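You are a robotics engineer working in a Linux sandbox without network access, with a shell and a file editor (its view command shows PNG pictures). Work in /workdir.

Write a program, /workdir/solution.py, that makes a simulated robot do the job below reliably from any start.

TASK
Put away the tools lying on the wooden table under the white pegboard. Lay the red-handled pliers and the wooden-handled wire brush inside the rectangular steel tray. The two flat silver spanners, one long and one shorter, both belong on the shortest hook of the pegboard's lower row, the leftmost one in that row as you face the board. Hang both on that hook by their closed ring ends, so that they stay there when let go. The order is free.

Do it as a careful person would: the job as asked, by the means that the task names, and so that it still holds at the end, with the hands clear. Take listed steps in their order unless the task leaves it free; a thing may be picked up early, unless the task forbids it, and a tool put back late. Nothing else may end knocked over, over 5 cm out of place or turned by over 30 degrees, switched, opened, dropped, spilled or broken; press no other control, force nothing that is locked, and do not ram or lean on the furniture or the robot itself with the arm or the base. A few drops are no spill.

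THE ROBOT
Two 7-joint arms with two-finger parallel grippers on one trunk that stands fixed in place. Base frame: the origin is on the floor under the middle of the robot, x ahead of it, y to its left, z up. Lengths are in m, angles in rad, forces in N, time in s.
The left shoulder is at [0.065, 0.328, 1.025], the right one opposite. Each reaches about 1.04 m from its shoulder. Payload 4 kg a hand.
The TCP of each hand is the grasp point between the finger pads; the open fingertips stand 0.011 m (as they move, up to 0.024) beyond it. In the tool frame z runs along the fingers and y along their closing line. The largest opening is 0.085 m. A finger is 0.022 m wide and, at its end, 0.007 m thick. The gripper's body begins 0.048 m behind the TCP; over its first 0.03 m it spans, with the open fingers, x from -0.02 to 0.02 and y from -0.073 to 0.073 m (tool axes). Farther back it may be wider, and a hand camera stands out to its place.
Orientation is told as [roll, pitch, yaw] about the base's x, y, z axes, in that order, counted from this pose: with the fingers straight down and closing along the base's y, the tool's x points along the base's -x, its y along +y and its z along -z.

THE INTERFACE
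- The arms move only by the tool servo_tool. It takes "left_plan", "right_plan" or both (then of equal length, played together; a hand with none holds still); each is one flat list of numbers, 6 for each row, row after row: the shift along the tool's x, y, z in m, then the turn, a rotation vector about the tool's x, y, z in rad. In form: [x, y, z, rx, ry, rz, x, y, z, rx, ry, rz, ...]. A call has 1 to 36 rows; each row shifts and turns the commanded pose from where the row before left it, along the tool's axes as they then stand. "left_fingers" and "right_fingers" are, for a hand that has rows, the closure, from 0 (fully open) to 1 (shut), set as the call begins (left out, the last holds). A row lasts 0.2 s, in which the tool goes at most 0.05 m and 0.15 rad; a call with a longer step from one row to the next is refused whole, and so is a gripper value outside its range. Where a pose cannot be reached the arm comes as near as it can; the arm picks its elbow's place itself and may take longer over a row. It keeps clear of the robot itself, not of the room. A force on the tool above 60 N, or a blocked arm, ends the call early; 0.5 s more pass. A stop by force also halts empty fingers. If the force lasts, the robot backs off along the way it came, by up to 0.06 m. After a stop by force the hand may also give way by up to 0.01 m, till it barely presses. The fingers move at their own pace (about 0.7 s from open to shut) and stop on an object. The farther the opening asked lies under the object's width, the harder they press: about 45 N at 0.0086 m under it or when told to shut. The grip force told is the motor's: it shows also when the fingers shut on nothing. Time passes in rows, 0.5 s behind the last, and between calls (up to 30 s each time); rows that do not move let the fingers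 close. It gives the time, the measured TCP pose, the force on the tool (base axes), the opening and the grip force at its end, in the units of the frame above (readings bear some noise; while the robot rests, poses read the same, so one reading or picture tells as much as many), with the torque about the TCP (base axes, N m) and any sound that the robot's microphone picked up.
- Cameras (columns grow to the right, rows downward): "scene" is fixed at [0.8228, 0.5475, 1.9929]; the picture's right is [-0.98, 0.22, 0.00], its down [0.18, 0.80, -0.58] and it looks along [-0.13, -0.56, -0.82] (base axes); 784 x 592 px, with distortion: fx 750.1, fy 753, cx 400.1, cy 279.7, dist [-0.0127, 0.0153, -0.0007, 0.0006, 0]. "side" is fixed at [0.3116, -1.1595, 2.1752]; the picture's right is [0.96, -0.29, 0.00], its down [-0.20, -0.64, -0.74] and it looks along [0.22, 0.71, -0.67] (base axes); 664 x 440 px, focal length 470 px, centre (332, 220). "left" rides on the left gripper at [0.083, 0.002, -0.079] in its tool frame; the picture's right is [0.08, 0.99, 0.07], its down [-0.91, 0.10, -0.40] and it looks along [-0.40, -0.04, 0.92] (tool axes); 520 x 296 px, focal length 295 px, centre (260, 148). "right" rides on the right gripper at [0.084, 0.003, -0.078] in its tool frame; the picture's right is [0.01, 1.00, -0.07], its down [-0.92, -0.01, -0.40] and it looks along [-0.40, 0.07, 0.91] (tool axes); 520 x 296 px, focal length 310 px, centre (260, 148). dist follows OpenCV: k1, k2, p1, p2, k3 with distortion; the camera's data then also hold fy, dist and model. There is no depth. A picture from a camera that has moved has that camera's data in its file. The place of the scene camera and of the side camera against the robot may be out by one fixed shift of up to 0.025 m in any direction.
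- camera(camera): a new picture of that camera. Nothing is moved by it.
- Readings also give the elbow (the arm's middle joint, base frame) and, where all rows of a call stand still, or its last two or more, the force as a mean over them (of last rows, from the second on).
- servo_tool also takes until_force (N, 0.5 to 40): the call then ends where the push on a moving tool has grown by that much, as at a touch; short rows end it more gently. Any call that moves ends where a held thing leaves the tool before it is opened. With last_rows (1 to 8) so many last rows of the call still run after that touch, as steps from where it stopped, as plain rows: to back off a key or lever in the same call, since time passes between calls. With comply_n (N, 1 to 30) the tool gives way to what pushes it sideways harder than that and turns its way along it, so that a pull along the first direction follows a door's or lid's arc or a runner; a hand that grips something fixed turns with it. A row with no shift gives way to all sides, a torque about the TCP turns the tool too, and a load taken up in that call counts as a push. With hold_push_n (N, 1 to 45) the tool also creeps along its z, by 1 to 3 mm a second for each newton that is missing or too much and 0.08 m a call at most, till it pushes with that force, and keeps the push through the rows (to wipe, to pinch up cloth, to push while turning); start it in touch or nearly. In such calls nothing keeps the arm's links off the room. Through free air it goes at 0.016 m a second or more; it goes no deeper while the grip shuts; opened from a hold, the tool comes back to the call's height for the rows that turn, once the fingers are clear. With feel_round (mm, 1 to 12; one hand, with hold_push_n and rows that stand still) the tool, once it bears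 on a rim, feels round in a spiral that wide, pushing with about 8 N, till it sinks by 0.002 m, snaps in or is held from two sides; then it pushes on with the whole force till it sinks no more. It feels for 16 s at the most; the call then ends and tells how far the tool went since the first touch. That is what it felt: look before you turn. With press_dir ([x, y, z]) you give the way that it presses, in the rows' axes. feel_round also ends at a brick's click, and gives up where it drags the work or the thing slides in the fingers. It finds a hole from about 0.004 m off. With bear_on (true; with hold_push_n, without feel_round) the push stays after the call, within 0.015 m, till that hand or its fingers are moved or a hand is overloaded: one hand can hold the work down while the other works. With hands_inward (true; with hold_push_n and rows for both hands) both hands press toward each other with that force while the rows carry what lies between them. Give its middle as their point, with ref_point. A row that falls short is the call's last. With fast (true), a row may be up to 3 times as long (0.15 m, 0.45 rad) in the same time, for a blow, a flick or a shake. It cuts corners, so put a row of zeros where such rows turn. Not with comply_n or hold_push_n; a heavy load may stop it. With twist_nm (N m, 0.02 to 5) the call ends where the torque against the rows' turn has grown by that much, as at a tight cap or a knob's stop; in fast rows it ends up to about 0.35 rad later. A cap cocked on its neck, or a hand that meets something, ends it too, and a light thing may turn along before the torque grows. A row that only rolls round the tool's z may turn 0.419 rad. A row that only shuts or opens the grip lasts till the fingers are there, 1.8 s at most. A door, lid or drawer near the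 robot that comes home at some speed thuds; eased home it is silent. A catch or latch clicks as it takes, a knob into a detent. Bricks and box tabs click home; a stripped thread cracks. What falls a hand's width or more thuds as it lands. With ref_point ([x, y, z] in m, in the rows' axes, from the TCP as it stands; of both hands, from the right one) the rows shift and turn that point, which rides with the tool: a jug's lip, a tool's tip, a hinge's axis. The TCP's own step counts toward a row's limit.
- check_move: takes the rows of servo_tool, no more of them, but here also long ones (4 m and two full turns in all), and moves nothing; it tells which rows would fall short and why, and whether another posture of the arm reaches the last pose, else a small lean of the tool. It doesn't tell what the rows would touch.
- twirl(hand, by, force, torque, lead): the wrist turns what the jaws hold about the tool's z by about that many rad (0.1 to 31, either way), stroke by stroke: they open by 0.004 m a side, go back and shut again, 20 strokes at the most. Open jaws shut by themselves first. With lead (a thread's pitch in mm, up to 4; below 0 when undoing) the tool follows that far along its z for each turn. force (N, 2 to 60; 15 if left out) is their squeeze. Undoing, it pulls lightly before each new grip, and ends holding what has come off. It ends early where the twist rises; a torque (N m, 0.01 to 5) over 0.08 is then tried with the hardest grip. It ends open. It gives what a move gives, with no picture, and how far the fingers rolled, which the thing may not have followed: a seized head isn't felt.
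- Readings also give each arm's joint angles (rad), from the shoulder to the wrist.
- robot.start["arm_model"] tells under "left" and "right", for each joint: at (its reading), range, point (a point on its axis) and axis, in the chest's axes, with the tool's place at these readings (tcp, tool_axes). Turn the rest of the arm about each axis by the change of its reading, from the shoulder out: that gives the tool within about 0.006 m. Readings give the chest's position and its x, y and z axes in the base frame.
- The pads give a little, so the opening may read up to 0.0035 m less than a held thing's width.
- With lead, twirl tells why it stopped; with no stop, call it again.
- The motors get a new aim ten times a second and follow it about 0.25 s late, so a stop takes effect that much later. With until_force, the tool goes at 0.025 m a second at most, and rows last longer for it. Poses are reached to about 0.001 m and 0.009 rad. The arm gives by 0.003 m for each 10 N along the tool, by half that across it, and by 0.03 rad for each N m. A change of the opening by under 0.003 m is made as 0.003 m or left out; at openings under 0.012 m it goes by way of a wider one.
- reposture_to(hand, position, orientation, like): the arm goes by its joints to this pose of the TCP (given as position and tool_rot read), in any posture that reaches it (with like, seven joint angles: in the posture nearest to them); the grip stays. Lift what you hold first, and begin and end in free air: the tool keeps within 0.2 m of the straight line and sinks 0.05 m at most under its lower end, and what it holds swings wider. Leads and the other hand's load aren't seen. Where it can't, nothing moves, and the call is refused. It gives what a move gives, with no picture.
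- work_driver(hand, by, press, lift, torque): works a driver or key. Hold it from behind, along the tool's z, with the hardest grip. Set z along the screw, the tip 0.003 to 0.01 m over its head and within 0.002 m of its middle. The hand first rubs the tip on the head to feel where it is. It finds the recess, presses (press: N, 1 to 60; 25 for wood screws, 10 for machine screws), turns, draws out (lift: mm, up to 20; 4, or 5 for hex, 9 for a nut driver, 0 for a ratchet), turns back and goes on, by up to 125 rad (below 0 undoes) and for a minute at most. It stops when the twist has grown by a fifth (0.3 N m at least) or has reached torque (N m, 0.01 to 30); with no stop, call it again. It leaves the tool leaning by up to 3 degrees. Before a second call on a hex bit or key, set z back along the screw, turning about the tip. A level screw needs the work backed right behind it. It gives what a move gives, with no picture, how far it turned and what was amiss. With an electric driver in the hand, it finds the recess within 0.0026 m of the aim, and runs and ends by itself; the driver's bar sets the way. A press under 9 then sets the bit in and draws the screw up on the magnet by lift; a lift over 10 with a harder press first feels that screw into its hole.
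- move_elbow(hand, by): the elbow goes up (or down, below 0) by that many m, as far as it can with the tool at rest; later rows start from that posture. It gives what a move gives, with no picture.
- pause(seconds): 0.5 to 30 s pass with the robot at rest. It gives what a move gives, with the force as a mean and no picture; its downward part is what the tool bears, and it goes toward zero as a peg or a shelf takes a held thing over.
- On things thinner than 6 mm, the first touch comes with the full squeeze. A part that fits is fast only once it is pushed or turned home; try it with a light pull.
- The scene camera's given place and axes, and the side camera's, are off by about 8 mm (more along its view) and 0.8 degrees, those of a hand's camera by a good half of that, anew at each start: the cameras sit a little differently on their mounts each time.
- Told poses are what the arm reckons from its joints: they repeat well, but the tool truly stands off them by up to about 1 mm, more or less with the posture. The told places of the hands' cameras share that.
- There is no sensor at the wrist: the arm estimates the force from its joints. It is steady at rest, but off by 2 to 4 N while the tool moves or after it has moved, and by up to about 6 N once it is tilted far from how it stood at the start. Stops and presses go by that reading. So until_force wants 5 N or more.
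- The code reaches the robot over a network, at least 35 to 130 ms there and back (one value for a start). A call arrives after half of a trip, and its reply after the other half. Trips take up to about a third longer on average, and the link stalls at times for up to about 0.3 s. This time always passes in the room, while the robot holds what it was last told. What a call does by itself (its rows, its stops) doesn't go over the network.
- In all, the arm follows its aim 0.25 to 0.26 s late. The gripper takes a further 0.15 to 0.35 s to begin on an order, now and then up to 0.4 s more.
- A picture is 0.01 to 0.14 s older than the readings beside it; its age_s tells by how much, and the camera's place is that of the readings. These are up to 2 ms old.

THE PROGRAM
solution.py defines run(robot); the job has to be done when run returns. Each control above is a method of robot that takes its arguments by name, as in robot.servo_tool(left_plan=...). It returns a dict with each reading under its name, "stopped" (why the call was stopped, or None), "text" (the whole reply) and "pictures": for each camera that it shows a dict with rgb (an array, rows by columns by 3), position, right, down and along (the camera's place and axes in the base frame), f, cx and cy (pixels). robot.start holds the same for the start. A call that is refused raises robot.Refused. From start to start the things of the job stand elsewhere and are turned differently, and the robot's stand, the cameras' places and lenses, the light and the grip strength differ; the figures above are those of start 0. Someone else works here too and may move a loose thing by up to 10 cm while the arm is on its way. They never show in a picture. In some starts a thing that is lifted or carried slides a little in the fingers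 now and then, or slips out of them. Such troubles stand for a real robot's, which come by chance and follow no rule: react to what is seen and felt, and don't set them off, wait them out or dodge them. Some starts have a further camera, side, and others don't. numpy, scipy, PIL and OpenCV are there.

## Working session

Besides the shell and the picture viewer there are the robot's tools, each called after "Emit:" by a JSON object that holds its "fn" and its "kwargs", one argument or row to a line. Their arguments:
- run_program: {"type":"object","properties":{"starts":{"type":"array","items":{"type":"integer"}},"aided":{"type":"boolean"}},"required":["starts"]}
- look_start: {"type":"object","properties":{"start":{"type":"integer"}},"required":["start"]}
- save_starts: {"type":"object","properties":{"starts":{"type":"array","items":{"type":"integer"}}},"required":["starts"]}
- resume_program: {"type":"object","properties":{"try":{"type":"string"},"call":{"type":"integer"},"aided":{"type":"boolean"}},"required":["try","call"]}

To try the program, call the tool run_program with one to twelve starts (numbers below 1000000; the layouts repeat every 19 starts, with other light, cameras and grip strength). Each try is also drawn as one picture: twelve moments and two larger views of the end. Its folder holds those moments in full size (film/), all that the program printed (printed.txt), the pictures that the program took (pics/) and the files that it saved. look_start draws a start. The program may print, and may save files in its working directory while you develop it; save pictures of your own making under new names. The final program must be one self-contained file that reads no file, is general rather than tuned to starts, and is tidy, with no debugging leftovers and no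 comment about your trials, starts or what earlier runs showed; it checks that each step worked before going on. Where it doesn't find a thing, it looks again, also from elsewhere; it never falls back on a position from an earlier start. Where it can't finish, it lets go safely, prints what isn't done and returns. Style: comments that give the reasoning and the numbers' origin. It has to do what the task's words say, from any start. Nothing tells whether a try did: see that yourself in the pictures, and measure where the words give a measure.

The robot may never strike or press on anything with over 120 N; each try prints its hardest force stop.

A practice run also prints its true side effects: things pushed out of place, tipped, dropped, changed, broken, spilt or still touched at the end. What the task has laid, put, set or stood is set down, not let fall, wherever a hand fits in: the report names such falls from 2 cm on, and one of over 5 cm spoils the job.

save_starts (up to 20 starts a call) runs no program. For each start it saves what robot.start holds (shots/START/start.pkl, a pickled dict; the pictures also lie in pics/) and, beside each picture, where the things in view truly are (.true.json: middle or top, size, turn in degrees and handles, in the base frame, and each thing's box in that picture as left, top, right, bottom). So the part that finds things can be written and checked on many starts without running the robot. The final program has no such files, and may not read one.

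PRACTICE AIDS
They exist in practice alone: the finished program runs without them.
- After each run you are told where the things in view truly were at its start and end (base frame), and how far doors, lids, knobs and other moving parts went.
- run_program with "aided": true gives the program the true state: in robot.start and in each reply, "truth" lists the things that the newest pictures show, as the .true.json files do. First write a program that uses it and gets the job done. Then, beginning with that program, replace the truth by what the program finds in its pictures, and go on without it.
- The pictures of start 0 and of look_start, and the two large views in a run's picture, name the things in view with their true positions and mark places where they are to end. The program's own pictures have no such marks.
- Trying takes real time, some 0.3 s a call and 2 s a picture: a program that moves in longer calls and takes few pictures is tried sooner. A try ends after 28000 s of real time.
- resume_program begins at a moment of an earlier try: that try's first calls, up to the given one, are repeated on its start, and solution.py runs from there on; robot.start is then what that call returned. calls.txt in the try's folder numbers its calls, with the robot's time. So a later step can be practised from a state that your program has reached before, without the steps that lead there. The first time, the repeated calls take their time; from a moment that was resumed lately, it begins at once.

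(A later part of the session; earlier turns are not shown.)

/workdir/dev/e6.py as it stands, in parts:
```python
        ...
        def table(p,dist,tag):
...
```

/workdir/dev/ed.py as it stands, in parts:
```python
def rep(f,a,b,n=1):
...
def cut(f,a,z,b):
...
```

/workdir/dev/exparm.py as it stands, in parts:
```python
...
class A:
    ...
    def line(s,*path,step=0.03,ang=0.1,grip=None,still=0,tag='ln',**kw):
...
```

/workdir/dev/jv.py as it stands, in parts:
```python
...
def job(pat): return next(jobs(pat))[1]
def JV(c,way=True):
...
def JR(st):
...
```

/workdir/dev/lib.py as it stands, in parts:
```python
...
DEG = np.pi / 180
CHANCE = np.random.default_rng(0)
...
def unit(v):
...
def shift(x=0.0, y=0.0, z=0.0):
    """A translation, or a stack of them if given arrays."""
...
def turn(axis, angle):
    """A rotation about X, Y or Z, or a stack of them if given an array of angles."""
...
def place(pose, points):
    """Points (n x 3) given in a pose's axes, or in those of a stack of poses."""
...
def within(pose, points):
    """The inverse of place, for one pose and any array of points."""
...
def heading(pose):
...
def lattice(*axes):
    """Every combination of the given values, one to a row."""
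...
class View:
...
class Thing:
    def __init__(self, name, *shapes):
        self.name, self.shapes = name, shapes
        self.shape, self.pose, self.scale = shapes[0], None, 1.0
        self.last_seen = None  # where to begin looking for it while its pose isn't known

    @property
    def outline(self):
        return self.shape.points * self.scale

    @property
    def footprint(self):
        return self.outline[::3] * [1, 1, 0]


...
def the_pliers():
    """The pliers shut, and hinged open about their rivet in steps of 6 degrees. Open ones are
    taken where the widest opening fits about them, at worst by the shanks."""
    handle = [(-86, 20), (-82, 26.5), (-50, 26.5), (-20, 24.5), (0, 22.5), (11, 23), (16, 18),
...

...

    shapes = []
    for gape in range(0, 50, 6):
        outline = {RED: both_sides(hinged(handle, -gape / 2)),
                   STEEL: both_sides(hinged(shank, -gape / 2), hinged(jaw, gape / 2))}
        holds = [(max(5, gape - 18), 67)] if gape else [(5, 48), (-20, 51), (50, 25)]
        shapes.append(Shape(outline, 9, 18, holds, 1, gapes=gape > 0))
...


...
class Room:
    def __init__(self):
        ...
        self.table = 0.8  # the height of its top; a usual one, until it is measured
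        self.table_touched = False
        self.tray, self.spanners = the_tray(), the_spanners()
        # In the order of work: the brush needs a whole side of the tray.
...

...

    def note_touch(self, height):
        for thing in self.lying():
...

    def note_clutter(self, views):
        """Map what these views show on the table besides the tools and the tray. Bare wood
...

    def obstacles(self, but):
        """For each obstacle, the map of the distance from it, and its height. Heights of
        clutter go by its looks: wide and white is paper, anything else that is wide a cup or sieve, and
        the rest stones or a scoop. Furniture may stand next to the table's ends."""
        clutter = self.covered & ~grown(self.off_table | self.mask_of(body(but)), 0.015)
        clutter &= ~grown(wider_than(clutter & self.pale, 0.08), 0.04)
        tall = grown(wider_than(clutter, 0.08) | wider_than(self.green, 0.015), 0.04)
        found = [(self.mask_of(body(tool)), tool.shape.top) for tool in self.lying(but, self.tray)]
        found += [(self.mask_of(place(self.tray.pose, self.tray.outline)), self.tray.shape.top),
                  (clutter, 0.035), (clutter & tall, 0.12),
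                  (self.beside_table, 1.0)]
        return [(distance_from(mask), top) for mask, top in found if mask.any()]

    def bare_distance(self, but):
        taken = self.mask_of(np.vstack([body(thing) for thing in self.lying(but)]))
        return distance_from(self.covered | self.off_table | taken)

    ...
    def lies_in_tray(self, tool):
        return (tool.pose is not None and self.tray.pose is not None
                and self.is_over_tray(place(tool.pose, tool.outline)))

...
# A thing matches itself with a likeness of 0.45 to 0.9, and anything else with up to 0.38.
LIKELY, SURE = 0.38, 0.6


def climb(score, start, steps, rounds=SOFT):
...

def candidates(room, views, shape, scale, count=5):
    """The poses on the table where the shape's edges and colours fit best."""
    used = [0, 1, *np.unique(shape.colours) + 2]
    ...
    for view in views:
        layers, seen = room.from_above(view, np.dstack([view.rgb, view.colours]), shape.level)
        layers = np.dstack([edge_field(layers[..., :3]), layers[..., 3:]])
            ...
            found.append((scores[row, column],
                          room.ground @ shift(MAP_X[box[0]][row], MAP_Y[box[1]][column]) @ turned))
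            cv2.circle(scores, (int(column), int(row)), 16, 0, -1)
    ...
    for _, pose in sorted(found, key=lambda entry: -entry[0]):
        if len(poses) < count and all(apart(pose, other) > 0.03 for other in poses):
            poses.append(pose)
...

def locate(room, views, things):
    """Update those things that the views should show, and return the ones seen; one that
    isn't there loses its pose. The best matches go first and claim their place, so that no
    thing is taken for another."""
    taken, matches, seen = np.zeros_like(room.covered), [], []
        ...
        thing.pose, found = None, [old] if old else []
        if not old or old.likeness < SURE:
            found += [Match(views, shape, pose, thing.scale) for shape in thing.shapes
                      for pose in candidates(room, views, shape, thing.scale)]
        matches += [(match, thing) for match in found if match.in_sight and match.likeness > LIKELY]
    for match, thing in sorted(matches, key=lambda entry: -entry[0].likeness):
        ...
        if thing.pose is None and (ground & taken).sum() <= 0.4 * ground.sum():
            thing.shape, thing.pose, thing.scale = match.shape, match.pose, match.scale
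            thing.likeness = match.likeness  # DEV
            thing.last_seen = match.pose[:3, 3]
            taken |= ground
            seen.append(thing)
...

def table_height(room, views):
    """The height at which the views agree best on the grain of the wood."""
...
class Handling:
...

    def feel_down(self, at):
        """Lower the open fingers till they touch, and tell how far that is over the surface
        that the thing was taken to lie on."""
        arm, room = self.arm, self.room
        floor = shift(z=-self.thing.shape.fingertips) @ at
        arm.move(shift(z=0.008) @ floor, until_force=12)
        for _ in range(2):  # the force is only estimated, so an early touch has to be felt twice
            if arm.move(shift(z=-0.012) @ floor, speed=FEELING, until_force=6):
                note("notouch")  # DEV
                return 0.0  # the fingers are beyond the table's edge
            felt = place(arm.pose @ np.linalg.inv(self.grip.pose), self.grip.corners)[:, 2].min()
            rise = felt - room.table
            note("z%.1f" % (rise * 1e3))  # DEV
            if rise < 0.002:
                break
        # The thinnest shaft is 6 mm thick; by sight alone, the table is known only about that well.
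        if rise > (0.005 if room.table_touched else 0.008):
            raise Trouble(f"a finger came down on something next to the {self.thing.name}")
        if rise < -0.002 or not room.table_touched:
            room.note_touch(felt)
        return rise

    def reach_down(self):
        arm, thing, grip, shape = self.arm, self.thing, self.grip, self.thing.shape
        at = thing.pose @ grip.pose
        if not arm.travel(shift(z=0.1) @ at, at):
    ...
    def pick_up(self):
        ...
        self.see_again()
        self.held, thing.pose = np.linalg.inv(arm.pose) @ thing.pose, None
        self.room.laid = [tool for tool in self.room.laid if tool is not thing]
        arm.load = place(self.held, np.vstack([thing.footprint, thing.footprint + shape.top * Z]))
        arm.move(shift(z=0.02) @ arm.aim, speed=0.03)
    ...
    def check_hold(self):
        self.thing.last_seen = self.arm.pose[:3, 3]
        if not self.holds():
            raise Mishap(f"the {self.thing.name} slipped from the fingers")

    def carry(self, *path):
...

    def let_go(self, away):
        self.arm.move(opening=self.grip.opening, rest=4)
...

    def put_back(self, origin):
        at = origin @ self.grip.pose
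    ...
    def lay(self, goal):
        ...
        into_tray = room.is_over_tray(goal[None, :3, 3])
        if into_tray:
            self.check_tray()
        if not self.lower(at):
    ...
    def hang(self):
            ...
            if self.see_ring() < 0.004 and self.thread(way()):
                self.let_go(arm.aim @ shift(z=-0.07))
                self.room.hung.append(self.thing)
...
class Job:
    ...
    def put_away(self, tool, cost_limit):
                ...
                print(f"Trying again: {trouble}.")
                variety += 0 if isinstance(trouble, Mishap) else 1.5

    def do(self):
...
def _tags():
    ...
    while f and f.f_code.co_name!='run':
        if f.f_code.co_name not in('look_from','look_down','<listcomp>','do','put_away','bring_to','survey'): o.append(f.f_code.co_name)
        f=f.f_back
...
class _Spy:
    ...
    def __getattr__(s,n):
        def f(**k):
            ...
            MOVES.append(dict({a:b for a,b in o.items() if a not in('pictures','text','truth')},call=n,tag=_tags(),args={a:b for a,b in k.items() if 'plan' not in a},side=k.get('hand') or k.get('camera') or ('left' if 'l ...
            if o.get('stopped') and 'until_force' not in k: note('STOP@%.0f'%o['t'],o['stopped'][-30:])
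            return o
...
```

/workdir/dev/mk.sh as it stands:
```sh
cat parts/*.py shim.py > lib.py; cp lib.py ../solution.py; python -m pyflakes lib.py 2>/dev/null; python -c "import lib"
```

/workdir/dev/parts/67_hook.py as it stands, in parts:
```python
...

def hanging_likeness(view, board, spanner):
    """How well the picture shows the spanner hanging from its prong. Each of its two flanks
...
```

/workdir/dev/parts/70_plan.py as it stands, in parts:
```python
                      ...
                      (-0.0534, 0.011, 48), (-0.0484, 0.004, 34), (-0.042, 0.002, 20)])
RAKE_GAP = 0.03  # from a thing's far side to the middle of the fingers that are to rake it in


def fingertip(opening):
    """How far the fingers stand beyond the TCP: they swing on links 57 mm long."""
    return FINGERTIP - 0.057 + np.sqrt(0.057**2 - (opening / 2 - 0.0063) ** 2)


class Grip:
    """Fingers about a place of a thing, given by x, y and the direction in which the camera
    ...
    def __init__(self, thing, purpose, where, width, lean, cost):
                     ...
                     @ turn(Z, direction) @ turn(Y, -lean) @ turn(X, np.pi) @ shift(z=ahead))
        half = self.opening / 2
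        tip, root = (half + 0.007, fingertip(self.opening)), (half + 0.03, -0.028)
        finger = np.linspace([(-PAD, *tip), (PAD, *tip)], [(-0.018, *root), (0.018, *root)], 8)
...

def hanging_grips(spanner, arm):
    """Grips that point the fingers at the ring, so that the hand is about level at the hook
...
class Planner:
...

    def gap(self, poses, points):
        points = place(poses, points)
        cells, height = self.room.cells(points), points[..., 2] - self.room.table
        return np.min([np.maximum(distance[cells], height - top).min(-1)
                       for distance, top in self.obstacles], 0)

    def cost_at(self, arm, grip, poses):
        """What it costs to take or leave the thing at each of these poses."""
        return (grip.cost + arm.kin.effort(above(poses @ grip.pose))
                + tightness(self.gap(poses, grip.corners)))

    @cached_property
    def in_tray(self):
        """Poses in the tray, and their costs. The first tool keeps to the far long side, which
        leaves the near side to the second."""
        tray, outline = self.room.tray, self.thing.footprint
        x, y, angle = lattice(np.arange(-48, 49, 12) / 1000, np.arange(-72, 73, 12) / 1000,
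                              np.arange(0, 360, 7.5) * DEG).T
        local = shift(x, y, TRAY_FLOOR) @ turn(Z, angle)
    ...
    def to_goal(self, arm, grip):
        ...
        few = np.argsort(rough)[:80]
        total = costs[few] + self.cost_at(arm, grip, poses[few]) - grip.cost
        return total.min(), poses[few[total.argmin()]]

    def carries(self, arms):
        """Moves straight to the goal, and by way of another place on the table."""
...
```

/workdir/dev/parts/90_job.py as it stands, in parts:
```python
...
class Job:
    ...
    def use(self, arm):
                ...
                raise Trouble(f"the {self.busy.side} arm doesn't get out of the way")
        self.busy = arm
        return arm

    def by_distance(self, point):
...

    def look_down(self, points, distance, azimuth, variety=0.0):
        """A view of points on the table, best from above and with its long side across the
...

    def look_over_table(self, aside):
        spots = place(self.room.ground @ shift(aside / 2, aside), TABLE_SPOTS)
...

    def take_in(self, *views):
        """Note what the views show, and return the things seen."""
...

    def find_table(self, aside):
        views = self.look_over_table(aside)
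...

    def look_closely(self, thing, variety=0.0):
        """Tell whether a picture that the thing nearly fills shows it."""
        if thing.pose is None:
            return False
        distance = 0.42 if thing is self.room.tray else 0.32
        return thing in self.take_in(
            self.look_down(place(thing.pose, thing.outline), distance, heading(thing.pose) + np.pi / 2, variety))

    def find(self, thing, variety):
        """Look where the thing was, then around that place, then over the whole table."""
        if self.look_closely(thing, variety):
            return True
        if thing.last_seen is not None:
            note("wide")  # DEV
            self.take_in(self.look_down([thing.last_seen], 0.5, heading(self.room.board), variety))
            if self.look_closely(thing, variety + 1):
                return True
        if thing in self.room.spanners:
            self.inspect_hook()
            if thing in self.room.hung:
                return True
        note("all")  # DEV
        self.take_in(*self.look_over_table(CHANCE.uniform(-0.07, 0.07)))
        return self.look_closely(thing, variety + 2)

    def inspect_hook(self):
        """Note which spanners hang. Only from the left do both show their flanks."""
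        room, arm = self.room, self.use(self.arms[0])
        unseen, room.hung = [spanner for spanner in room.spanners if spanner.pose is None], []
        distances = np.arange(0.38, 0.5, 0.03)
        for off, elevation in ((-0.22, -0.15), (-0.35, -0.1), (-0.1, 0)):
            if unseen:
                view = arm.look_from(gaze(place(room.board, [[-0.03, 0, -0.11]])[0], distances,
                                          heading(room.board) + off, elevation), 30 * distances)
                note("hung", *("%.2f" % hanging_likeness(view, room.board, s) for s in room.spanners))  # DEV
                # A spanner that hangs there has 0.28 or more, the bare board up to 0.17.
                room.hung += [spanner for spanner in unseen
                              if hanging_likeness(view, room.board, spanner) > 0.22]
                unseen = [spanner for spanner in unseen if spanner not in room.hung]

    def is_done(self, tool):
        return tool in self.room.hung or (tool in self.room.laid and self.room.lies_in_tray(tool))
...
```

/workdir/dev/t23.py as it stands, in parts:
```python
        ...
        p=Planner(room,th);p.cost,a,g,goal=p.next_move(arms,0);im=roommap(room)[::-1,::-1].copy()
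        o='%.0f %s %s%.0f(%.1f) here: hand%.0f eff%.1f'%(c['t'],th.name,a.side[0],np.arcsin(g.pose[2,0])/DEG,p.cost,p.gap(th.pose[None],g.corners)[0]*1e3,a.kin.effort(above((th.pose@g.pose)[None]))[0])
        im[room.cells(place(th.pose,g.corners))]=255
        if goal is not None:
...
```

View /workdir/dev/a.png

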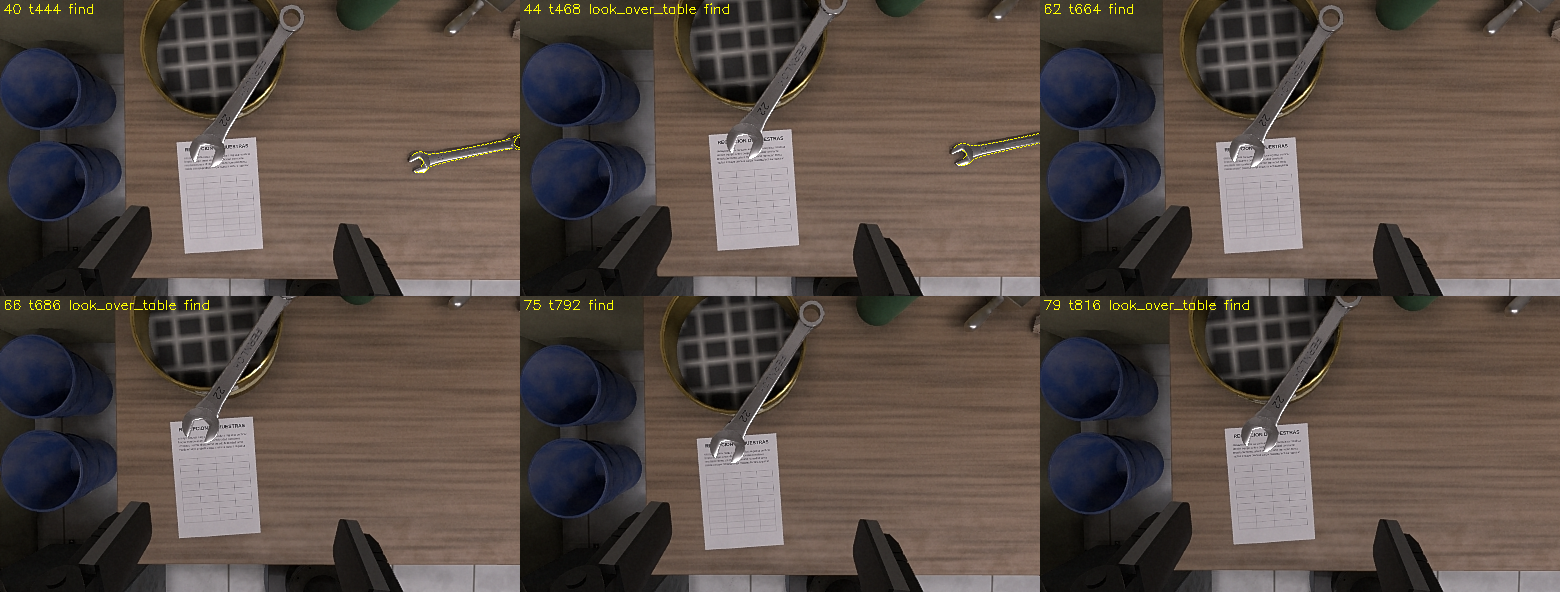

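```bash
cd /workdir/dev; cat ed.py; cp -r parts parts_027; cat > p8.py <<'E'
from ed import *
# --- things
rep('50','''        self.shape, self.pose, self.scale = shapes[0], None, 1.0
        self.last_seen = None  # where to begin looking for it while its pose isn't known
''','''        self.shape, self.pose, self.scale = shapes[0], None, 1.0
        self.scales_seen = []
        self.last_seen = None  # where to begin looking for it while its pose isn't known
        self.slips = 0

    def note(self, match):
        self.scales_seen.append(match.scale)
        self.shape, self.pose, self.scale = match.shape, match.pose, np.median(self.scales_seen)
        self.last_seen = match.pose[:3, 3]
        self.likeness = match.likeness  # DEV
''')
rep('50','range(0, 50, 6)','range(0, 31, 6)')
rep('50','[(5, 48), (-20, 51), (50, 25)]','[(5, 48), (-20, 51)]')
rep('50','''    """The pliers shut, and hinged open about their rivet in steps of 6 degrees. Open ones are
    taken where the widest opening fits about them, at worst by the shanks."""''','''    """The pliers shut, and hinged open about their rivet in steps of 6 degrees. They are held
    by the handles only: the steel head is too smooth, and too far from the point of balance."""''')
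# --- room
rep('60','''        self.table_touched = False
''','''        self.felt = {}  # that height as each arm has felt it; they may differ by some mm
''')
cut('60','    def note_touch','    def note_clutter','''    def set_table(self, height):
        for thing in self.lying():
            thing.pose = shift(z=height - self.table) @ thing.pose
        self.table = height

    def is_perched(self, thing):
        """Whether the thing lies on top of something else, with one end at least."""
        return thing.pose[2, 3] > self.table + 0.003

''')
cut('60','    def obstacles','    def bare_distance','''    def obstacles(self, but):
        """For each obstacle, the map of the distance from it, and its height; inside the tray,
        the distance from its rim is negative. Heights of clutter go by its looks: wide and
        white is paper, anything else that is wide or green a sieve or the cup, and the rest
        stones or a scoop. Furniture may stand next to the table's ends."""
        clutter = self.covered & ~grown(self.off_table | self.mask_of(body(but)), 0.015)
        clutter &= ~grown(wider_than(clutter & self.pale, 0.08), 0.04)
        tall = grown(wider_than(clutter, 0.08) | wider_than(self.green, 0.015), 0.04)
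        found = [(self.mask_of(body(tool)), tool.pose[2, 3] - self.table + tool.shape.top)
                 for tool in self.lying(but, self.tray)]
        found += [(clutter, 0.035), (clutter & tall, 0.12), (self.beside_table, 1.0)]
        tray = self.mask_of(body(self.tray))
        return [(distance_from(tray) - distance_from(~tray), self.tray.shape.top),
                *((distance_from(mask), top) for mask, top in found if mask.any())]

''')
rep('60','''        return (tool.pose is not None and self.tray.pose is not None
                and self.is_over_tray(place(tool.pose, tool.outline)))''','''        return (tool.pose is not None and self.tray.pose is not None and not self.is_perched(tool)
                and self.is_over_tray(place(tool.pose, tool.outline)))''')
# --- find
rep('65','''def candidates(room, views, shape, scale, count=5):
    """The poses on the table where the shape's edges and colours fit best."""''','''def candidates(room, views, shape, scale, height=0.0):
    """The five poses, so high over the table, where the shape's edges and colours fit best."""''')
rep('65','view.colours]), shape.level)','view.colours]), height + shape.level)')
rep('65','MAP_Y[box[1]][column]) @ turned','MAP_Y[box[1]][column], height) @ turned')
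rep('65','len(poses) < count and','len(poses) < 5 and')
rep('65','def locate(room, views, things):','def locate(room, views, things, fallen=None):')
rep('65','''    thing is taken for another."""''','''    thing is taken for another. One that has fallen is also sought on top of others."""''')
rep('65','''        if not old or old.likeness < SURE:
            found += [Match(views, shape, pose, thing.scale) for shape in thing.shapes
                      for pose in candidates(room, views, shape, thing.scale)]
''','''        for height in PERCHES if thing is fallen else [0]:
            for shape in thing.shapes:
                if not any(match.in_sight and match.likeness > SURE for match in found):
                    found += [Match(views, shape, pose, thing.scale)
                              for pose in candidates(room, views, shape, thing.scale, height)]
''')
cut('65','            thing.shape, thing.pose, thing.scale = match','            taken |= ground','''            thing.note(match)
''')
rep('65','LIKELY, SURE = 0.38, 0.6\n','''LIKELY, SURE = 0.38, 0.6
PERCHES = np.arange(0, 0.11, 0.02)  # heights on which a thing may land; each looks 5 % larger
''')
rep('65','def table_height','''def pose_in_space(views, thing):
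    """The pose of a thing that may lie raised and tilted, and its likeness. Its two ends are
    moved along the first view's lines of sight till it fits the second view too."""
    first, both = (Match(some, thing.shape, thing.pose, thing.scale) for some in (views[:1], views))
    eye, level = views[0].pose[:3, 3], thing.shape.level
    sights = place(first.pose, lattice([-0.1, 0.1], [0], [level]) * first.scale) - eye

    def moved(back, front, x, y, angle, roll):
        a, b = (eye + np.multiply.outer(*way) for way in zip((back, front), sights))
        dx, dy, dz = unit(b - a).T
        return (shift(*(a + b).T / 2) @ turn(Z, np.arctan2(dy, dx) + angle)
                @ turn(Y, -np.arcsin(dz)) @ turn(X, roll) @ shift(x, y, -level))

    def score(numbers, softness):
        return both.fit(moved(*numbers), thing.scale, softness) - 0.2 * numbers[5] ** 2

    tries = lattice(*2 * [np.arange(0.8, 1.2, 0.01)], *4 * [[0]])
    best, _ = climb(score, tries[score(tries.T, 3).argmax()], [0.008, 0.008, 0.002, 0.002, 0.02, 0.1])
    return moved(*best), both.fit(moved(*best)[None], thing.scale, 1.5)[0]


def table_height''')
# --- hook
s=open('parts/67_hook.py').read();s=s[:s.index('def hanging_likeness')]+'''def dark_width(view, board, top, bottom):
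    """How wide the things are that hang before the white board, between these depths under
    the hook. Its holes don't count, as they take up less than half of any upright line."""
    across, down = np.arange(-45, 46) / 1000, np.arange(top, bottom, 0.001)
    light = view.sample(view.rgb.mean(2), place(board, lattice([-0.025], across, -down)))
    light = np.percentile(light.reshape(len(across), -1), 70, axis=1)
    return (light < 0.7 * light.max()).sum() / 1000


''';open('parts/67_hook.py','w').write(s)
# --- plan
cut('70','        half = self.opening / 2\n','def hanging_grips','''        self.taking = place(self.pose, hand_corners(self.opening))
        self.leaving = place(self.pose, hand_corners(self.width + LETTING_GO))


def carrying_grips(thing):
    """Upright grips at the point of balance are best, the more so once the thing has slipped."""
    shape, grips = thing.shape, []
    for x, width in shape.holds:
        off = abs(x - shape.holds[0, 0])
        cost = (20 * off + (off / 0.03) ** 2) * (1 + thing.slips)
        grips += [Grip(thing, "shut" if shape.gapes else "lay", (x, 0, direction), width,
                       lean * DEG, cost + (lean / 35) ** 2)
                  for lean in (-22, 0, 18, 33, 45) for direction in (0, np.pi)]
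    return grips


''')
rep('70','class Grip:','''def hand_corners(opening):
    """Points on the fingers' backs, the knuckles, the plug box, the camera and the wrist."""
    tip, root = (opening / 2 + 0.007, fingertip(opening)), (opening / 2 + 0.03, -0.028)
    corners = np.vstack([
        *np.linspace([(-PAD, *tip), (PAD, *tip)], [(-0.018, *root), (0.018, *root)], 8),
        lattice([-0.02, 0.02], np.linspace(0, 0.07, 7), [-0.048, -0.08]),
        lattice([-0.063], [0.006, 0.02], np.linspace(-0.075, -0.115, 5)),
        lattice([0.07, 0.11], [0, 0.045], [-0.075, -0.11]),
        lattice([-0.04, 0.04], [0.04], [-0.2, -0.35])])
    return np.vstack([corners, corners * [1, -1, 1]])


class Grip:''')
rep('70','RAKE_GAP = 0.03','LETTING_GO = 0.008  # the fingers open by only this much where room is short, as in the tray\nRAKE_GAP = 0.03')
cut('70','    def gap(self','    @cached_property\n    def in_tray','''    def gap(self, poses, points):
        """How near points, given in the thing's axes, come to anything. They have to stay on
        the same side of the tray's rim as the thing."""
        room, points = self.room, place(poses, points)
        cells, middle = room.cells(points), room.cells(poses[:, None, :3, 3])
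        return np.min([np.maximum(distance[cells] * np.copysign(1, distance[middle]),
                                  points[..., 2] - room.table - top).min(-1)
                       for distance, top in self.obstacles], 0)

    def taking(self, arm, grip, poses):
        """What it costs to take the thing at each of these poses."""
        return (grip.cost + arm.kin.effort(above(poses @ grip.pose))
                + tightness(self.gap(poses, grip.taking)))

    def leaving(self, arm, grip, poses):
        return arm.kin.effort(above(poses @ grip.pose)) + tightness(self.gap(poses, grip.leaving))

''')
rep('70','tightness(self.gap(poses, grip.corners))\n        rough +=','tightness(self.gap(poses, grip.leaving))\n        rough +=')
rep('70','self.cost_at(arm, grip, poses[few]) - grip.cost','self.leaving(arm, grip, poses[few])')
s=open('parts/70_plan.py').read();s=s[:s.index('    def carries')]+'''    def carries(self, arms, takings):
        """Moves straight to the goal, and by way of another place on the table."""
        thing = self.thing
        if isinstance(thing, Spanner):
            last = [(arms[0], grip) for grip in hanging_grips(thing, arms[0])]
        else:
            last = [(arm, grip) for arm in arms for grip in carrying_grips(thing)]
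        last = [(arm, grip, *self.to_goal(arm, grip)) for arm, grip in last]
        last = [move for move in last if np.isfinite(move[2])]
        # A grip for the hook gets its depth from the table, so a perched spanner goes there first.
        moves = [(cost + self.taking(arm, grip, thing.pose[None])[0], arm, grip, goal)
                 for arm, grip, cost, goal in last
                 if grip.purpose == "lay" or not self.room.is_perched(thing)]
        detour = DETOUR + min((cost + grip.cost for _, grip, cost, _ in last), default=np.inf)
        if min((move[0] for move in moves), default=np.inf) > detour and len(self.on_table[0]):
            stops, costs = self.on_table
            onward = DETOUR + costs + np.min([cost + self.taking(arm, grip, stops)
                                              for arm, grip, cost, _ in last], 0)
            for cost, arm, grip in takings:
                total = cost + self.leaving(arm, grip, stops) + onward
                moves.append((total.min(), arm, grip, stops[total.argmin()]))
        return moves

    def rakes(self, arm):
        """A thing that lies across the arm's way is out of reach 0.2 m sooner, as the hand can
        only lean along it. Spread fingers set down behind it can still draw it nearer."""
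        room, thing, moves = self.room, self.thing, []
        far = -np.sign(within(thing.pose, arm.kin.shoulder)[1])
        x, width = thing.shape.holds[0]
        for lean, way in lattice([25, 35, 45], [0.04, 0.08, 0.12]):
            behind = (x, far * (width / 2 + RAKE_GAP), far * np.pi / 2)
            grip = Grip(thing, "rake", behind, 0.05, lean * DEG, 0)
            poses = thing.pose @ shift(y=-far * np.linspace(0, way + RAKE_GAP, 12))
            if not room.off_table[room.cells(place(poses, thing.footprint))].any():
                cost = self.taking(arm, grip, poses) + tightness(self.gap(poses, thing.footprint))
                goal = thing.pose @ shift(y=-far * way)
                moves.append((LAST_RESORT - 30 * way + cost.max(), arm, grip, goal))
        return moves

    def next_move(self, arms, variety):
        """The cost, the arm, the grip and the thing's next pose (None for the hook, which the
        first arm serves). Costs are shaken by up to `variety`, so that what has failed isn't
        tried for ever."""
        thing = self.thing
        takings = [(self.taking(arm, grip, thing.pose[None])[0], arm, grip)
                   for arm in arms for grip in carrying_grips(thing)]
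        takings = [taking for taking in takings if np.isfinite(taking[0])]
        if thing.shape.gapes:
            moves = [(*taking, thing.pose) for taking in takings]
        else:
            moves = self.carries(arms, takings)
        if all(cost > LAST_RESORT for cost, *_ in takings) and not self.room.is_perched(thing):
            moves += [move for arm in arms for move in self.rakes(arm)]
        return min(moves, key=lambda move: move[0] + variety * CHANCE.random(),
                   default=(np.inf, None, None, None))


''';open('parts/70_plan.py','w').write(s)
rep('70','\n\ndef fingertip','''# Costs: an easy move has 1 to 5, a fingertip with no room at all 43.
DETOUR, LAST_RESORT = 6, 35


def fingertip''')
# --- handle
cut('80','    def feel_down','    def reach_down','''    def feel_down(self, at):
        """Lower the open fingers till they touch, and tell how far that is over the surface
        that the thing was taken to lie on."""
        arm, room, thing = self.arm, self.room, self.thing
        floor = shift(z=-thing.shape.fingertips) @ at
        arm.move(shift(z=0.008) @ floor, until_force=12)
        for _ in range(2):  # the force is only estimated, so an early touch has to be felt twice
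            if arm.move(shift(z=-0.012) @ floor, speed=FEELING, until_force=6):
                note("notouch")  # DEV
                return -0.002  # there is air under the fingers, so they may as well grip deeper
            corners = place(arm.pose, hand_corners(self.grip.opening))
            rise = within(thing.pose, corners)[:, 2].min()
            note("z%.1f" % (rise * 1e3))  # DEV
            if rise < 0.002:
                break
        # The thinnest shaft is 6 mm thick; by sight alone, heights are known only about that well.
        by_sight = room.is_perched(thing) or arm not in room.felt
        if rise > (0.008 if by_sight else 0.005):
            raise Trouble(f"a finger came down on something next to the {thing.name}")
        if (by_sight or rise < -0.002) and not room.is_perched(thing):
            room.set_table(room.table + rise)
            room.felt[arm] = room.table
        return rise

''')
cut('80','    def let_go','    def put_back','''    def let_go(self, away, by=LETTING_GO):
        self.arm.move(opening=max(self.grip.width, self.arm.read("width")) + by, rest=4)
        self.arm.load = self.arm.load[:0]
        self.arm.move(away, speed=0.06)

''')
rep('80','self.let_go(arm.aim @ shift(z=-0.07))','self.let_go(arm.aim @ shift(z=-0.07), by=0.018)  # with room for it to swing')
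rep('80','''        if not self.holds():
            raise Mishap''','''        if not self.holds():
            self.thing.slips += 1
            raise Mishap''')
# --- job
rep('90','''        self.busy = arm
        return arm''','''        self.busy = arm
        self.room.set_table(self.room.felt.get(arm, self.room.table))
        return arm''')
cut('90','    def look_down','    def look_over_table','''    def look_down(self, points, distance, azimuth, variety=0.0, apart_from=None):
        """A view of points on the table, best from above and with its long side across the
        azimuth. They are kept out of the picture's lowest third, where the fingers are."""
        room = self.room
        middle = within(room.ground, np.mean(points, 0)).clip([-0.7, -0.95, 0], [-0.15, 0.15, 0.1])
        middle, = place(room.ground, [middle])
        around, elevation = lattice(np.arange(-180, 180, 30), [-85, -75, -65, -55]).T * DEG
        cameras = gaze(middle, distance, azimuth + around, elevation) @ turn(X, -7 * DEG)
        _, down, depth = place(np.linalg.inv(cameras), points).T
        costs = (2 * np.sin(around) ** 2 + 4 * (elevation + 85 * DEG) ** 2
                 + 10 * (down > 0.09 * depth).mean(0) + variety * CHANCE.random(len(around)))
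        if apart_from:  # a base of half the distance gives depths to about 2 mm
            base = np.linalg.norm((cameras - apart_from.pose)[:, :3, 3], axis=1)
            costs += 20 * (0.5 - base / distance).clip(0)
        return self.use(self.by_distance(middle)[0]).look_from(cameras, costs)

''')
cut('90','    def take_in','    def find_table','''    def take_in(self, *views, fallen=None):
        """Note what the views show, and return the things seen."""
        room = self.room
        things = [thing for thing in (room.tray, *room.tools) if thing not in room.hung]
        seen = locate(room, views, things, fallen)
        room.note_clutter(views)
        return seen

''')
cut('90','    def look_closely','    def is_done','''    def look_closely(self, thing, variety=0.0):
        """Tell whether a picture that the thing nearly fills shows it. If it has fallen, a
        second picture tells whether it lies flat."""
        if thing.pose is None:
            return False

        def look(**options):
            distance = 0.42 if thing is self.room.tray else 0.32
            return self.look_down(place(thing.pose, thing.outline), distance,
                                  heading(thing.pose) + np.pi / 2, variety, **options)

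        view = look()
        if thing not in self.take_in(view, fallen=thing if thing.fallen else None):
            return False
        if thing.fallen:
            pose, likeness = pose_in_space([view, look(apart_from=view)], thing)
            ends = place(pose, [-0.1 * X, 0.1 * X])[:, 2] - self.room.table
            note("3d %.2f" % likeness, (ends * 1e3).round().astype(int), "r%.0f" % (pose[2, 1] / DEG))  # DEV
            flat = shift(*pose[:2, 3], self.room.table) @ turn(Z, heading(pose))
            thing.pose = None if likeness < LIKELY else flat if ends.mean() < 0.006 else pose
        return thing.pose is not None

    def find(self, thing, variety):
        """Look where the thing was, then around that place, then over the whole table."""
        room = self.room
        if self.look_closely(thing, variety):
            return True
        if thing.last_seen is not None:
            note("wide")  # DEV
            view = self.look_down([(*thing.last_seen[:2], room.table)], 0.5, heading(room.board), variety)
            self.take_in(view, fallen=thing if thing.fallen else None)
            if self.look_closely(thing, variety + 1):
                return True
        if thing in room.spanners:
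            self.inspect_hook()
            if thing in room.hung:
                return True
        note("all")  # DEV
        views = self.look_over_table(CHANCE.uniform(-0.07, 0.07))
        self.take_in(*views)
        for view in views:
            if self.look_closely(thing, variety + 2):
                return True
            thing.fallen = thing is not room.tray
            self.take_in(view, fallen=thing if thing.fallen else None)
        return self.look_closely(thing, variety + 2)

    def inspect_hook(self):
        """Note which spanners hang. From the left neither hides the other: with its shadow one
        shaft looks 26 to 39 mm wide, and two 58 to 65. Only the long one reaches below 0.21 m."""
        room, (long, short) = self.room, self.room.spanners
        distance, off, elevation = lattice(np.arange(0.32, 0.5, 0.03), [-0.35, -0.22, -0.1], [-0.3, -0.15, 0]).T
        view = self.use(self.arms[0]).look_from(
            gaze(place(room.board, [[-0.03, 0, -0.11]])[0], distance, heading(room.board) + off, elevation),
            30 * abs(distance - 0.38) + 10 * abs(off + 0.22) + 5 * abs(elevation + 0.15))
        shafts, low = dark_width(view, room.board, 0.11, 0.17), dark_width(view, room.board, 0.21, 0.235)
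        note("hung %.0f/%.0f" % (shafts * 1e3, low * 1e3))  # DEV
        room.hung = [long] if low > 0.02 else []
        if round(shafts / 0.031) > len(room.hung):
            room.hung.append(short)
        room.hung = [spanner for spanner in room.hung if spanner.pose is None]

''')
E
python p8.py
cat > p9.py <<'E'
from ed import *
# simpler: the flag lives on the thing
rep('65','def locate(room, views, things, fallen=None):','def locate(room, views, things):')
rep('65','PERCHES if thing is fallen else [0]','PERCHES if thing.fallen and len(views) == 1 else [0]')
s=open('parts/90_job.py').read().replace(', fallen=thing if thing.fallen else None','').replace('*views, fallen=None','*views').replace('things, fallen)','things)');open('parts/90_job.py','w').write(s)
rep('50','        self.slips = 0\n','        self.slips = 0\n        self.fallen = False  # whether it may lie on top of other things\n')
rep('80','''        self.held, thing.pose = np.linalg.inv(arm.pose) @ thing.pose, None
''','''        self.held, thing.pose = np.linalg.inv(arm.pose) @ thing.pose, None
        thing.fallen = True  # until it is set down as planned
''')
rep('80','''        if into_tray:
            room.laid''','''        self.thing.fallen = False
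        if into_tray:
            room.laid''')
E
python p9.py; sh mk.sh; cat t22.py
```

```text
def rep(f,a,b,n=1):
    import glob
    f,=glob.glob(f'/workdir/dev/parts/{f}*');s=open(f).read();assert s.count(a)==n,(f,s.count(a),a);open(f,'w').write(s.replace(a,b))
def cut(f,a,z,b):
    "replace from a up to (not including) z; z None = to the end"
    import glob
    f,=glob.glob(f'/workdir/dev/parts/{f}*');s=open(f).read();assert s.count(a)==1,(f,s.count(a),a);i=s.index(a);j=len(s) if z is None else s.index(z,i+len(a));open(f,'w').write(s[:i]+b+s[j:])
from dv import *
from util import load
class R: pass
ims=[]
for i in map(int,sys.argv[1:]):
    r=R();r.start,T=load(i);T2=load(i+19)[1]
    for k in T2:
        if k not in T: T[k]=T2[k]
    room=Room();truth_room(room,T);room.beside_table=~grown(~room.off_table,.04);room.beside_table[MAP_X<-.63]=False
    arms=sorted([Arm(r,h,room) for h in ('left','right')],key=lambda a:np.linalg.norm(a.kin.shoulder-room.board[:3,3]));out=[];t=time.time()
    im=np.zeros((330,400,3),np.uint8)
    def dots(P,col,r=1):
        for x,y,_ in within(room.tray.pose,P): cv2.circle(im,(int(200+x*1e3),int(165-y*1e3)),r,col,-1)
    dots(place(room.tray.pose,room.tray.outline),(255,255,255))
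    for a in arms: dots([room.tray.pose[:3,3]+.15*unit(a.kin.shoulder-room.tray.pose[:3,3])],(0,0,255) if a.side=='left' else (0,255,0),5)
    for th,col in zip(room.tools[:2],((255,160,0),(255,0,0))):
        o=th.name[:2]
        for k in range(3):
            p=Planner(room,th)
            try: p.cost,a,g,goal=p.next_move(arms,0)
            except Trouble as e: o+=' FAIL';th.pose=None;break
            o+=' %s%.0f(%.1f)'%(a.side[0].upper(),np.arcsin(g.pose[2,0])/DEG,p.cost);th.pose=goal
            if room.lies_in_tray(th):
                o+=' tilt%.0f hand%.0f thing%.0f eff%.1f spare%.0f'%(np.arccos(min(1,goal[2,2]))/DEG,p.gap(goal[None],g.corners)[0]*1e3,p.gap(goal[None],th.outline)[0]*1e3,a.kin.effort(above((goal@g.pose)[None]))[0],a.kin.spare_reach(goal@g.pose)*1e3)
                dots(place(goal,th.outline),col);C=place(goal,g.corners);dots(C[C[:,2]<room.table+.05],(0,255,255),2);room.laid.append(th);break
        out.append(o)
    cv2.putText(im,str(i),(3,15),0,.6,(255,255,0));ims.append(im)
    print(i,[round(np.linalg.norm((a.kin.shoulder-room.tray.pose[:3,3])[:2]),2).item() for a in arms],' | '.join(out),'%.0fs'%(time.time()-t))
montage(ims,4)
```

```bash
cd /workdir/dev; cat > p10.py <<'E'
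from ed import *
import glob
rep('90','''                variety += 0 if isinstance(trouble, Mishap) else 1.5
''','''                if not isinstance(trouble, Mishap):
                    variety, tool.fallen = variety + 1.5, True
''')
for f in glob.glob('parts/*.py'):
    s=open(f).read().replace('.fallen','.may_be_perched').replace('  # whether it may lie on top of other things','');open(f,'w').write(s)
E
python p10.py; sh mk.sh; cat > t45.py <<'E'
from jv import *
J=job('027_start18');Vs=J['views']
for i in (40,62,75):
    room=JR(Vs[i]);th=room.by['long spanner'];th.may_be_perched=True;th.scales_seen=[1,1];v=JV(Vs[i]);t=time.time()
    seen=locate(room,[v],[room.tray,*[x for x in room.tools if x not in room.hung]])
    print(i,[(s.name,round(s.likeness,2),s.pose[:3,3]) for s in seen],time.time()-t)
    if th.pose is None: continue
    for j in range(40,len(Vs)):
        w=JV(Vs[j]);b=np.linalg.norm((w.pose-v.pose)[:3,3])
        if b>0.08 and w.sample(w.clear,place(th.pose,th.outline)).mean()>.6:
            t=time.time();p,l=pose_in_space([v,w],th);print('  ',j,'base %.2f'%b,'%.2f'%l,(place(p,[[0,0,.007]])[0]*1e3).round(),(place(p,[-.1*X,.1*X])[:,2]-room.table)*1e3,'roll %.0f'%(p[2,1]/DEG),'%.1fs'%(time.time()-t))
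E
python t45.py; sed -i 's/g.corners/g.leaving/g' t22.py; sed -i 's/th.pose\[None\],g.corners/th.pose[None],g.taking/; s/place(th.pose,g.corners)/place(th.pose,g.taking)/; s/g.corners/g.leaving/g' t23.py; python t22.py 1 2 4 5 10 12 15 16
```

```text
40 [('long spanner', np.float64(0.45), array([0.74, 0.34, 0.85]))] 4.534264326095581
   46 base 0.32 0.43 [742. 344. 864.] [104.72 102.76] roll 1 0.7s
62 [('long spanner', np.float64(0.45), array([0.74, 0.34, 0.85]))] 4.502198696136475
   46 base 0.32 0.44 [742. 344. 864.] [104.72 102.76] roll 0 0.8s
75 [('long spanner', np.float64(0.46), array([0.74, 0.34, 0.85]))] 4.427019834518433
   46 base 0.32 0.44 [742. 344. 864.] [104.32 103.14] roll 0 0.6s
1 [1.11, 0.87] wi L18(16.8) R45(10.2) R45(10.1) | pl R33(52.7) R45(95.0) R45(95.4) 3s
2 [0.88, 0.91] wi L45(7.3) L45(6.9) L45(6.9) | pl L33(19.5) tilt0 hand4 thing8 eff0.8 spare26 3s
4 [1.04, 0.79] wi L18(9.3) R45(2.9) tilt0 hand12 thing20 eff0.2 spare34 | pl R-22(1.8) tilt0 hand10 thing25 eff0.3 spare45 2s
5 [0.99, 0.89] wi L18(8.5) R33(1.7) tilt0 hand23 thing20 eff0.2 spare40 | pl L0(10.2) R33(2.1) tilt0 hand10 thing27 eff0.2 spare36 3s
10 [1.05, 0.87] wi L18(11.1) R45(4.6) tilt0 hand15 thing18 eff0.3 spare31 | pl R33(4.1) tilt0 hand7 thing22 eff0.5 spare32 2s
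12 [1.05, 0.83] wi L18(8.6) R33(1.4) tilt0 hand25 thing20 eff0.1 spare53 | pl R18(1.4) tilt0 hand9 thing18 eff0.1 spare50 2s
15 [1.01, 0.91] wi L18(9.7) R45(3.0) tilt0 hand12 thing20 eff0.2 spare54 | pl R45(5.8) R45(6.9) R45(6.9) 3s
16 [1.04, 0.81] wi L18(8.1) R33(1.6) tilt0 hand25 thing20 eff0.2 spare40 | pl R-22(1.8) tilt0 hand10 thing28 eff0.4 spare43 2s
```

View /workdir/dev/a.png

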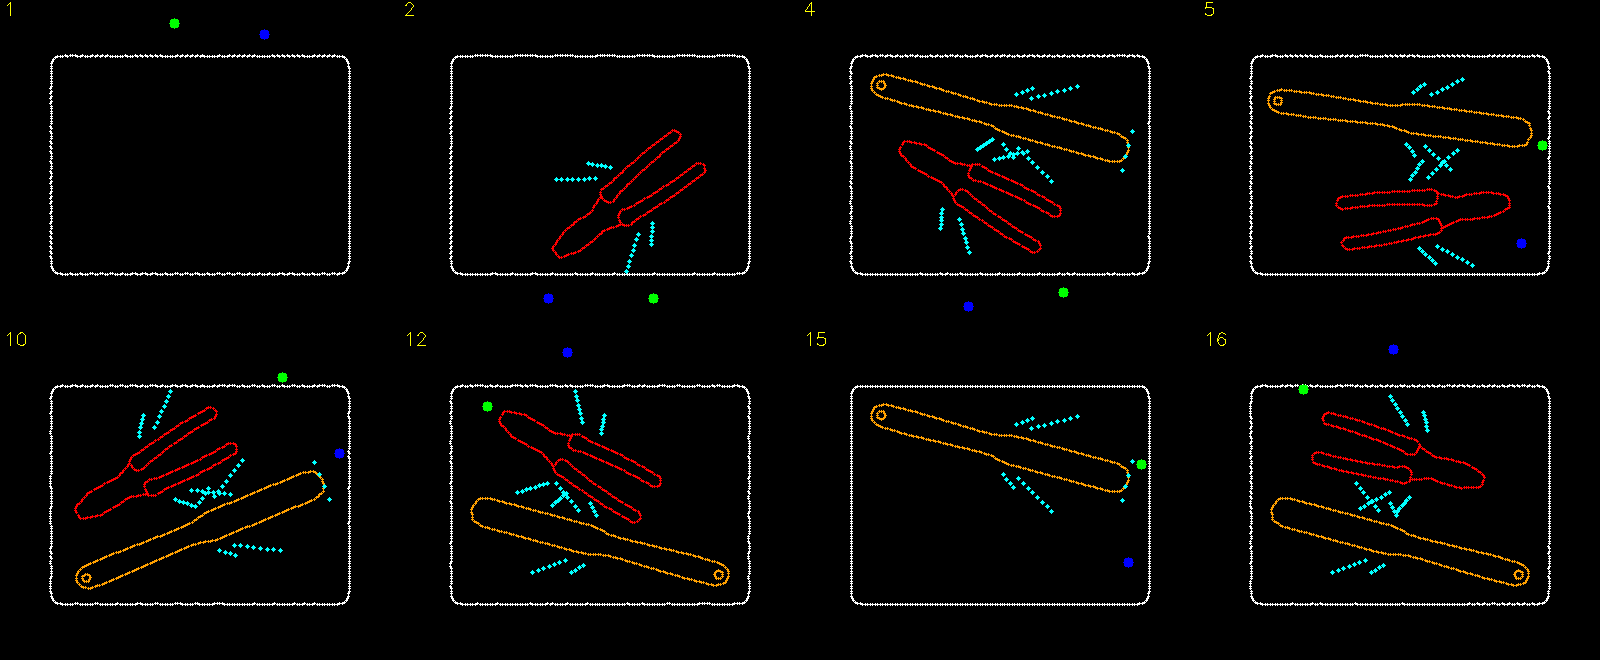

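```bash
cd /workdir/dev; sed -i 's/;th.pose=goal$/;th.pose=shift(*goal[:2,3],room.table)@turn(Z,heading(goal))/' t22.py; python t22.py 1 2 15 0; python t23.py 027_start20 0 420
```

```text
1 [1.11, 0.87] wi L18(16.8) R45(10.2) tilt16 hand19 thing18 eff0.2 spare44 | pl R0(13.6) R33(7.3) tilt16 hand6 thing13 eff0.1 spare48 2s
2 [0.88, 0.91] wi L45(7.3) tilt16 hand21 thing24 eff0.3 spare27 | pl L33(4.3) tilt0 hand6 thing13 eff0.5 spare29 1s
15 [1.01, 0.91] wi L18(9.7) R45(3.0) tilt0 hand12 thing20 eff0.2 spare54 | pl R45(4.3) tilt0 hand6 thing13 eff0.1 spare32 2s
0 [0.94, 0.52] wi R18(0.8) tilt0 hand25 thing20 eff0.2 spare234 | pl R0(0.3) tilt0 hand18 thing28 eff0.1 spare225 1s
233 wire brush l18(17.0) here: hand35 eff0.4 goal: tilt0 hand23 thing41 eff0.1 spare162
295 wire brush r45(10.3) here: hand18 eff0.3 goal: tilt16 hand19 thing17 eff0.2 spare45
365 pliers r0(13.2) here: hand24 eff0.1 goal: tilt0 hand63 thing40 eff0.2 spare76
```

```bash
cd /workdir/dev; cat > stress.py <<'E'
# STRESS (practice only): the fingers are opened on purpose somewhere along a carry
import collections
DROP=dict(rows=None,count=collections.Counter(),rng=None,on=False)
_pick=Handling.pick_up
def _pick2(s):
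    _pick(s)
    r=DROP['rng']=DROP['rng'] or np.random.default_rng(int(abs(s.room.board[0,3])*1e7))
    DROP['rows']=None;DROP['name']=s.thing.name
    if DROP['count'][s.thing.name]<NDROP: DROP['rows']=int(r.uniform(4,50 if s.grip.purpose=='hang' else 24))
Handling.pick_up=_pick2
NDROP=2
_get=_Spy.__getattr__
def _get2(s,n):
    f=_get(s,n)
    if n=='camera':
        def c(**k):
            o=f(**k);MOVES[-1]['truth']=o.get('truth');return o
        return c
    if n!='servo_tool': return f
    def g(**k):
        h='left' if 'left_plan' in k else 'right';plan=k[h+'_plan'];rows=len(plan)//6
        if DROP['rows'] is None or not len(JOBS[-1].busy.load) or 'until_force' in k or h+'_fingers' in k: return f(**k)
        if rows<DROP['rows']: DROP['rows']-=rows;return f(**k)
        o=f(**{h+'_plan':plan[:6*DROP['rows']]});DROP['rows']=None
        if o['stopped']: return o
        DROP['count'][DROP['name']]+=1;note('DROP h%.2f'%(o[h+'_position'][2]-JOBS[-1].room.table))
        s.r.servo_tool(**{h+'_plan':[0.]*12,h+'_fingers':1-(o[h+'_width']+.012)/.085})
        o=s.r.servo_tool(**{h+'_plan':[0.]*24,h+'_fingers':1.})
        if o[h+'_width']>.004:
            s.r.servo_tool(**{h+'_plan':[0.]*24,h+'_fingers':0.});o=s.r.servo_tool(**{h+'_plan':[0.]*24,h+'_fingers':1.})
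        return dict(o,stopped='dev drop')
    return g
_Spy.__getattr__=_get2
E
sed -i "s/'do','put_away','bring_to','survey')/'do','put_away','bring_to','survey','g','c','_pick2')/; s/note('STOP@%.0f'%o\['t'\],o\['stopped'\]\[-30:\])/note('STOP@%.0f'%o['t'],'' if 'held thing' in o['stopped'] else o['stopped'][:90])/" shim.py; sh mk.sh; cat lib.py stress.py > ../solution.py; python -c "
import sys;sys.path.insert(0,'..');import solution"
```

```text
(no output)
```

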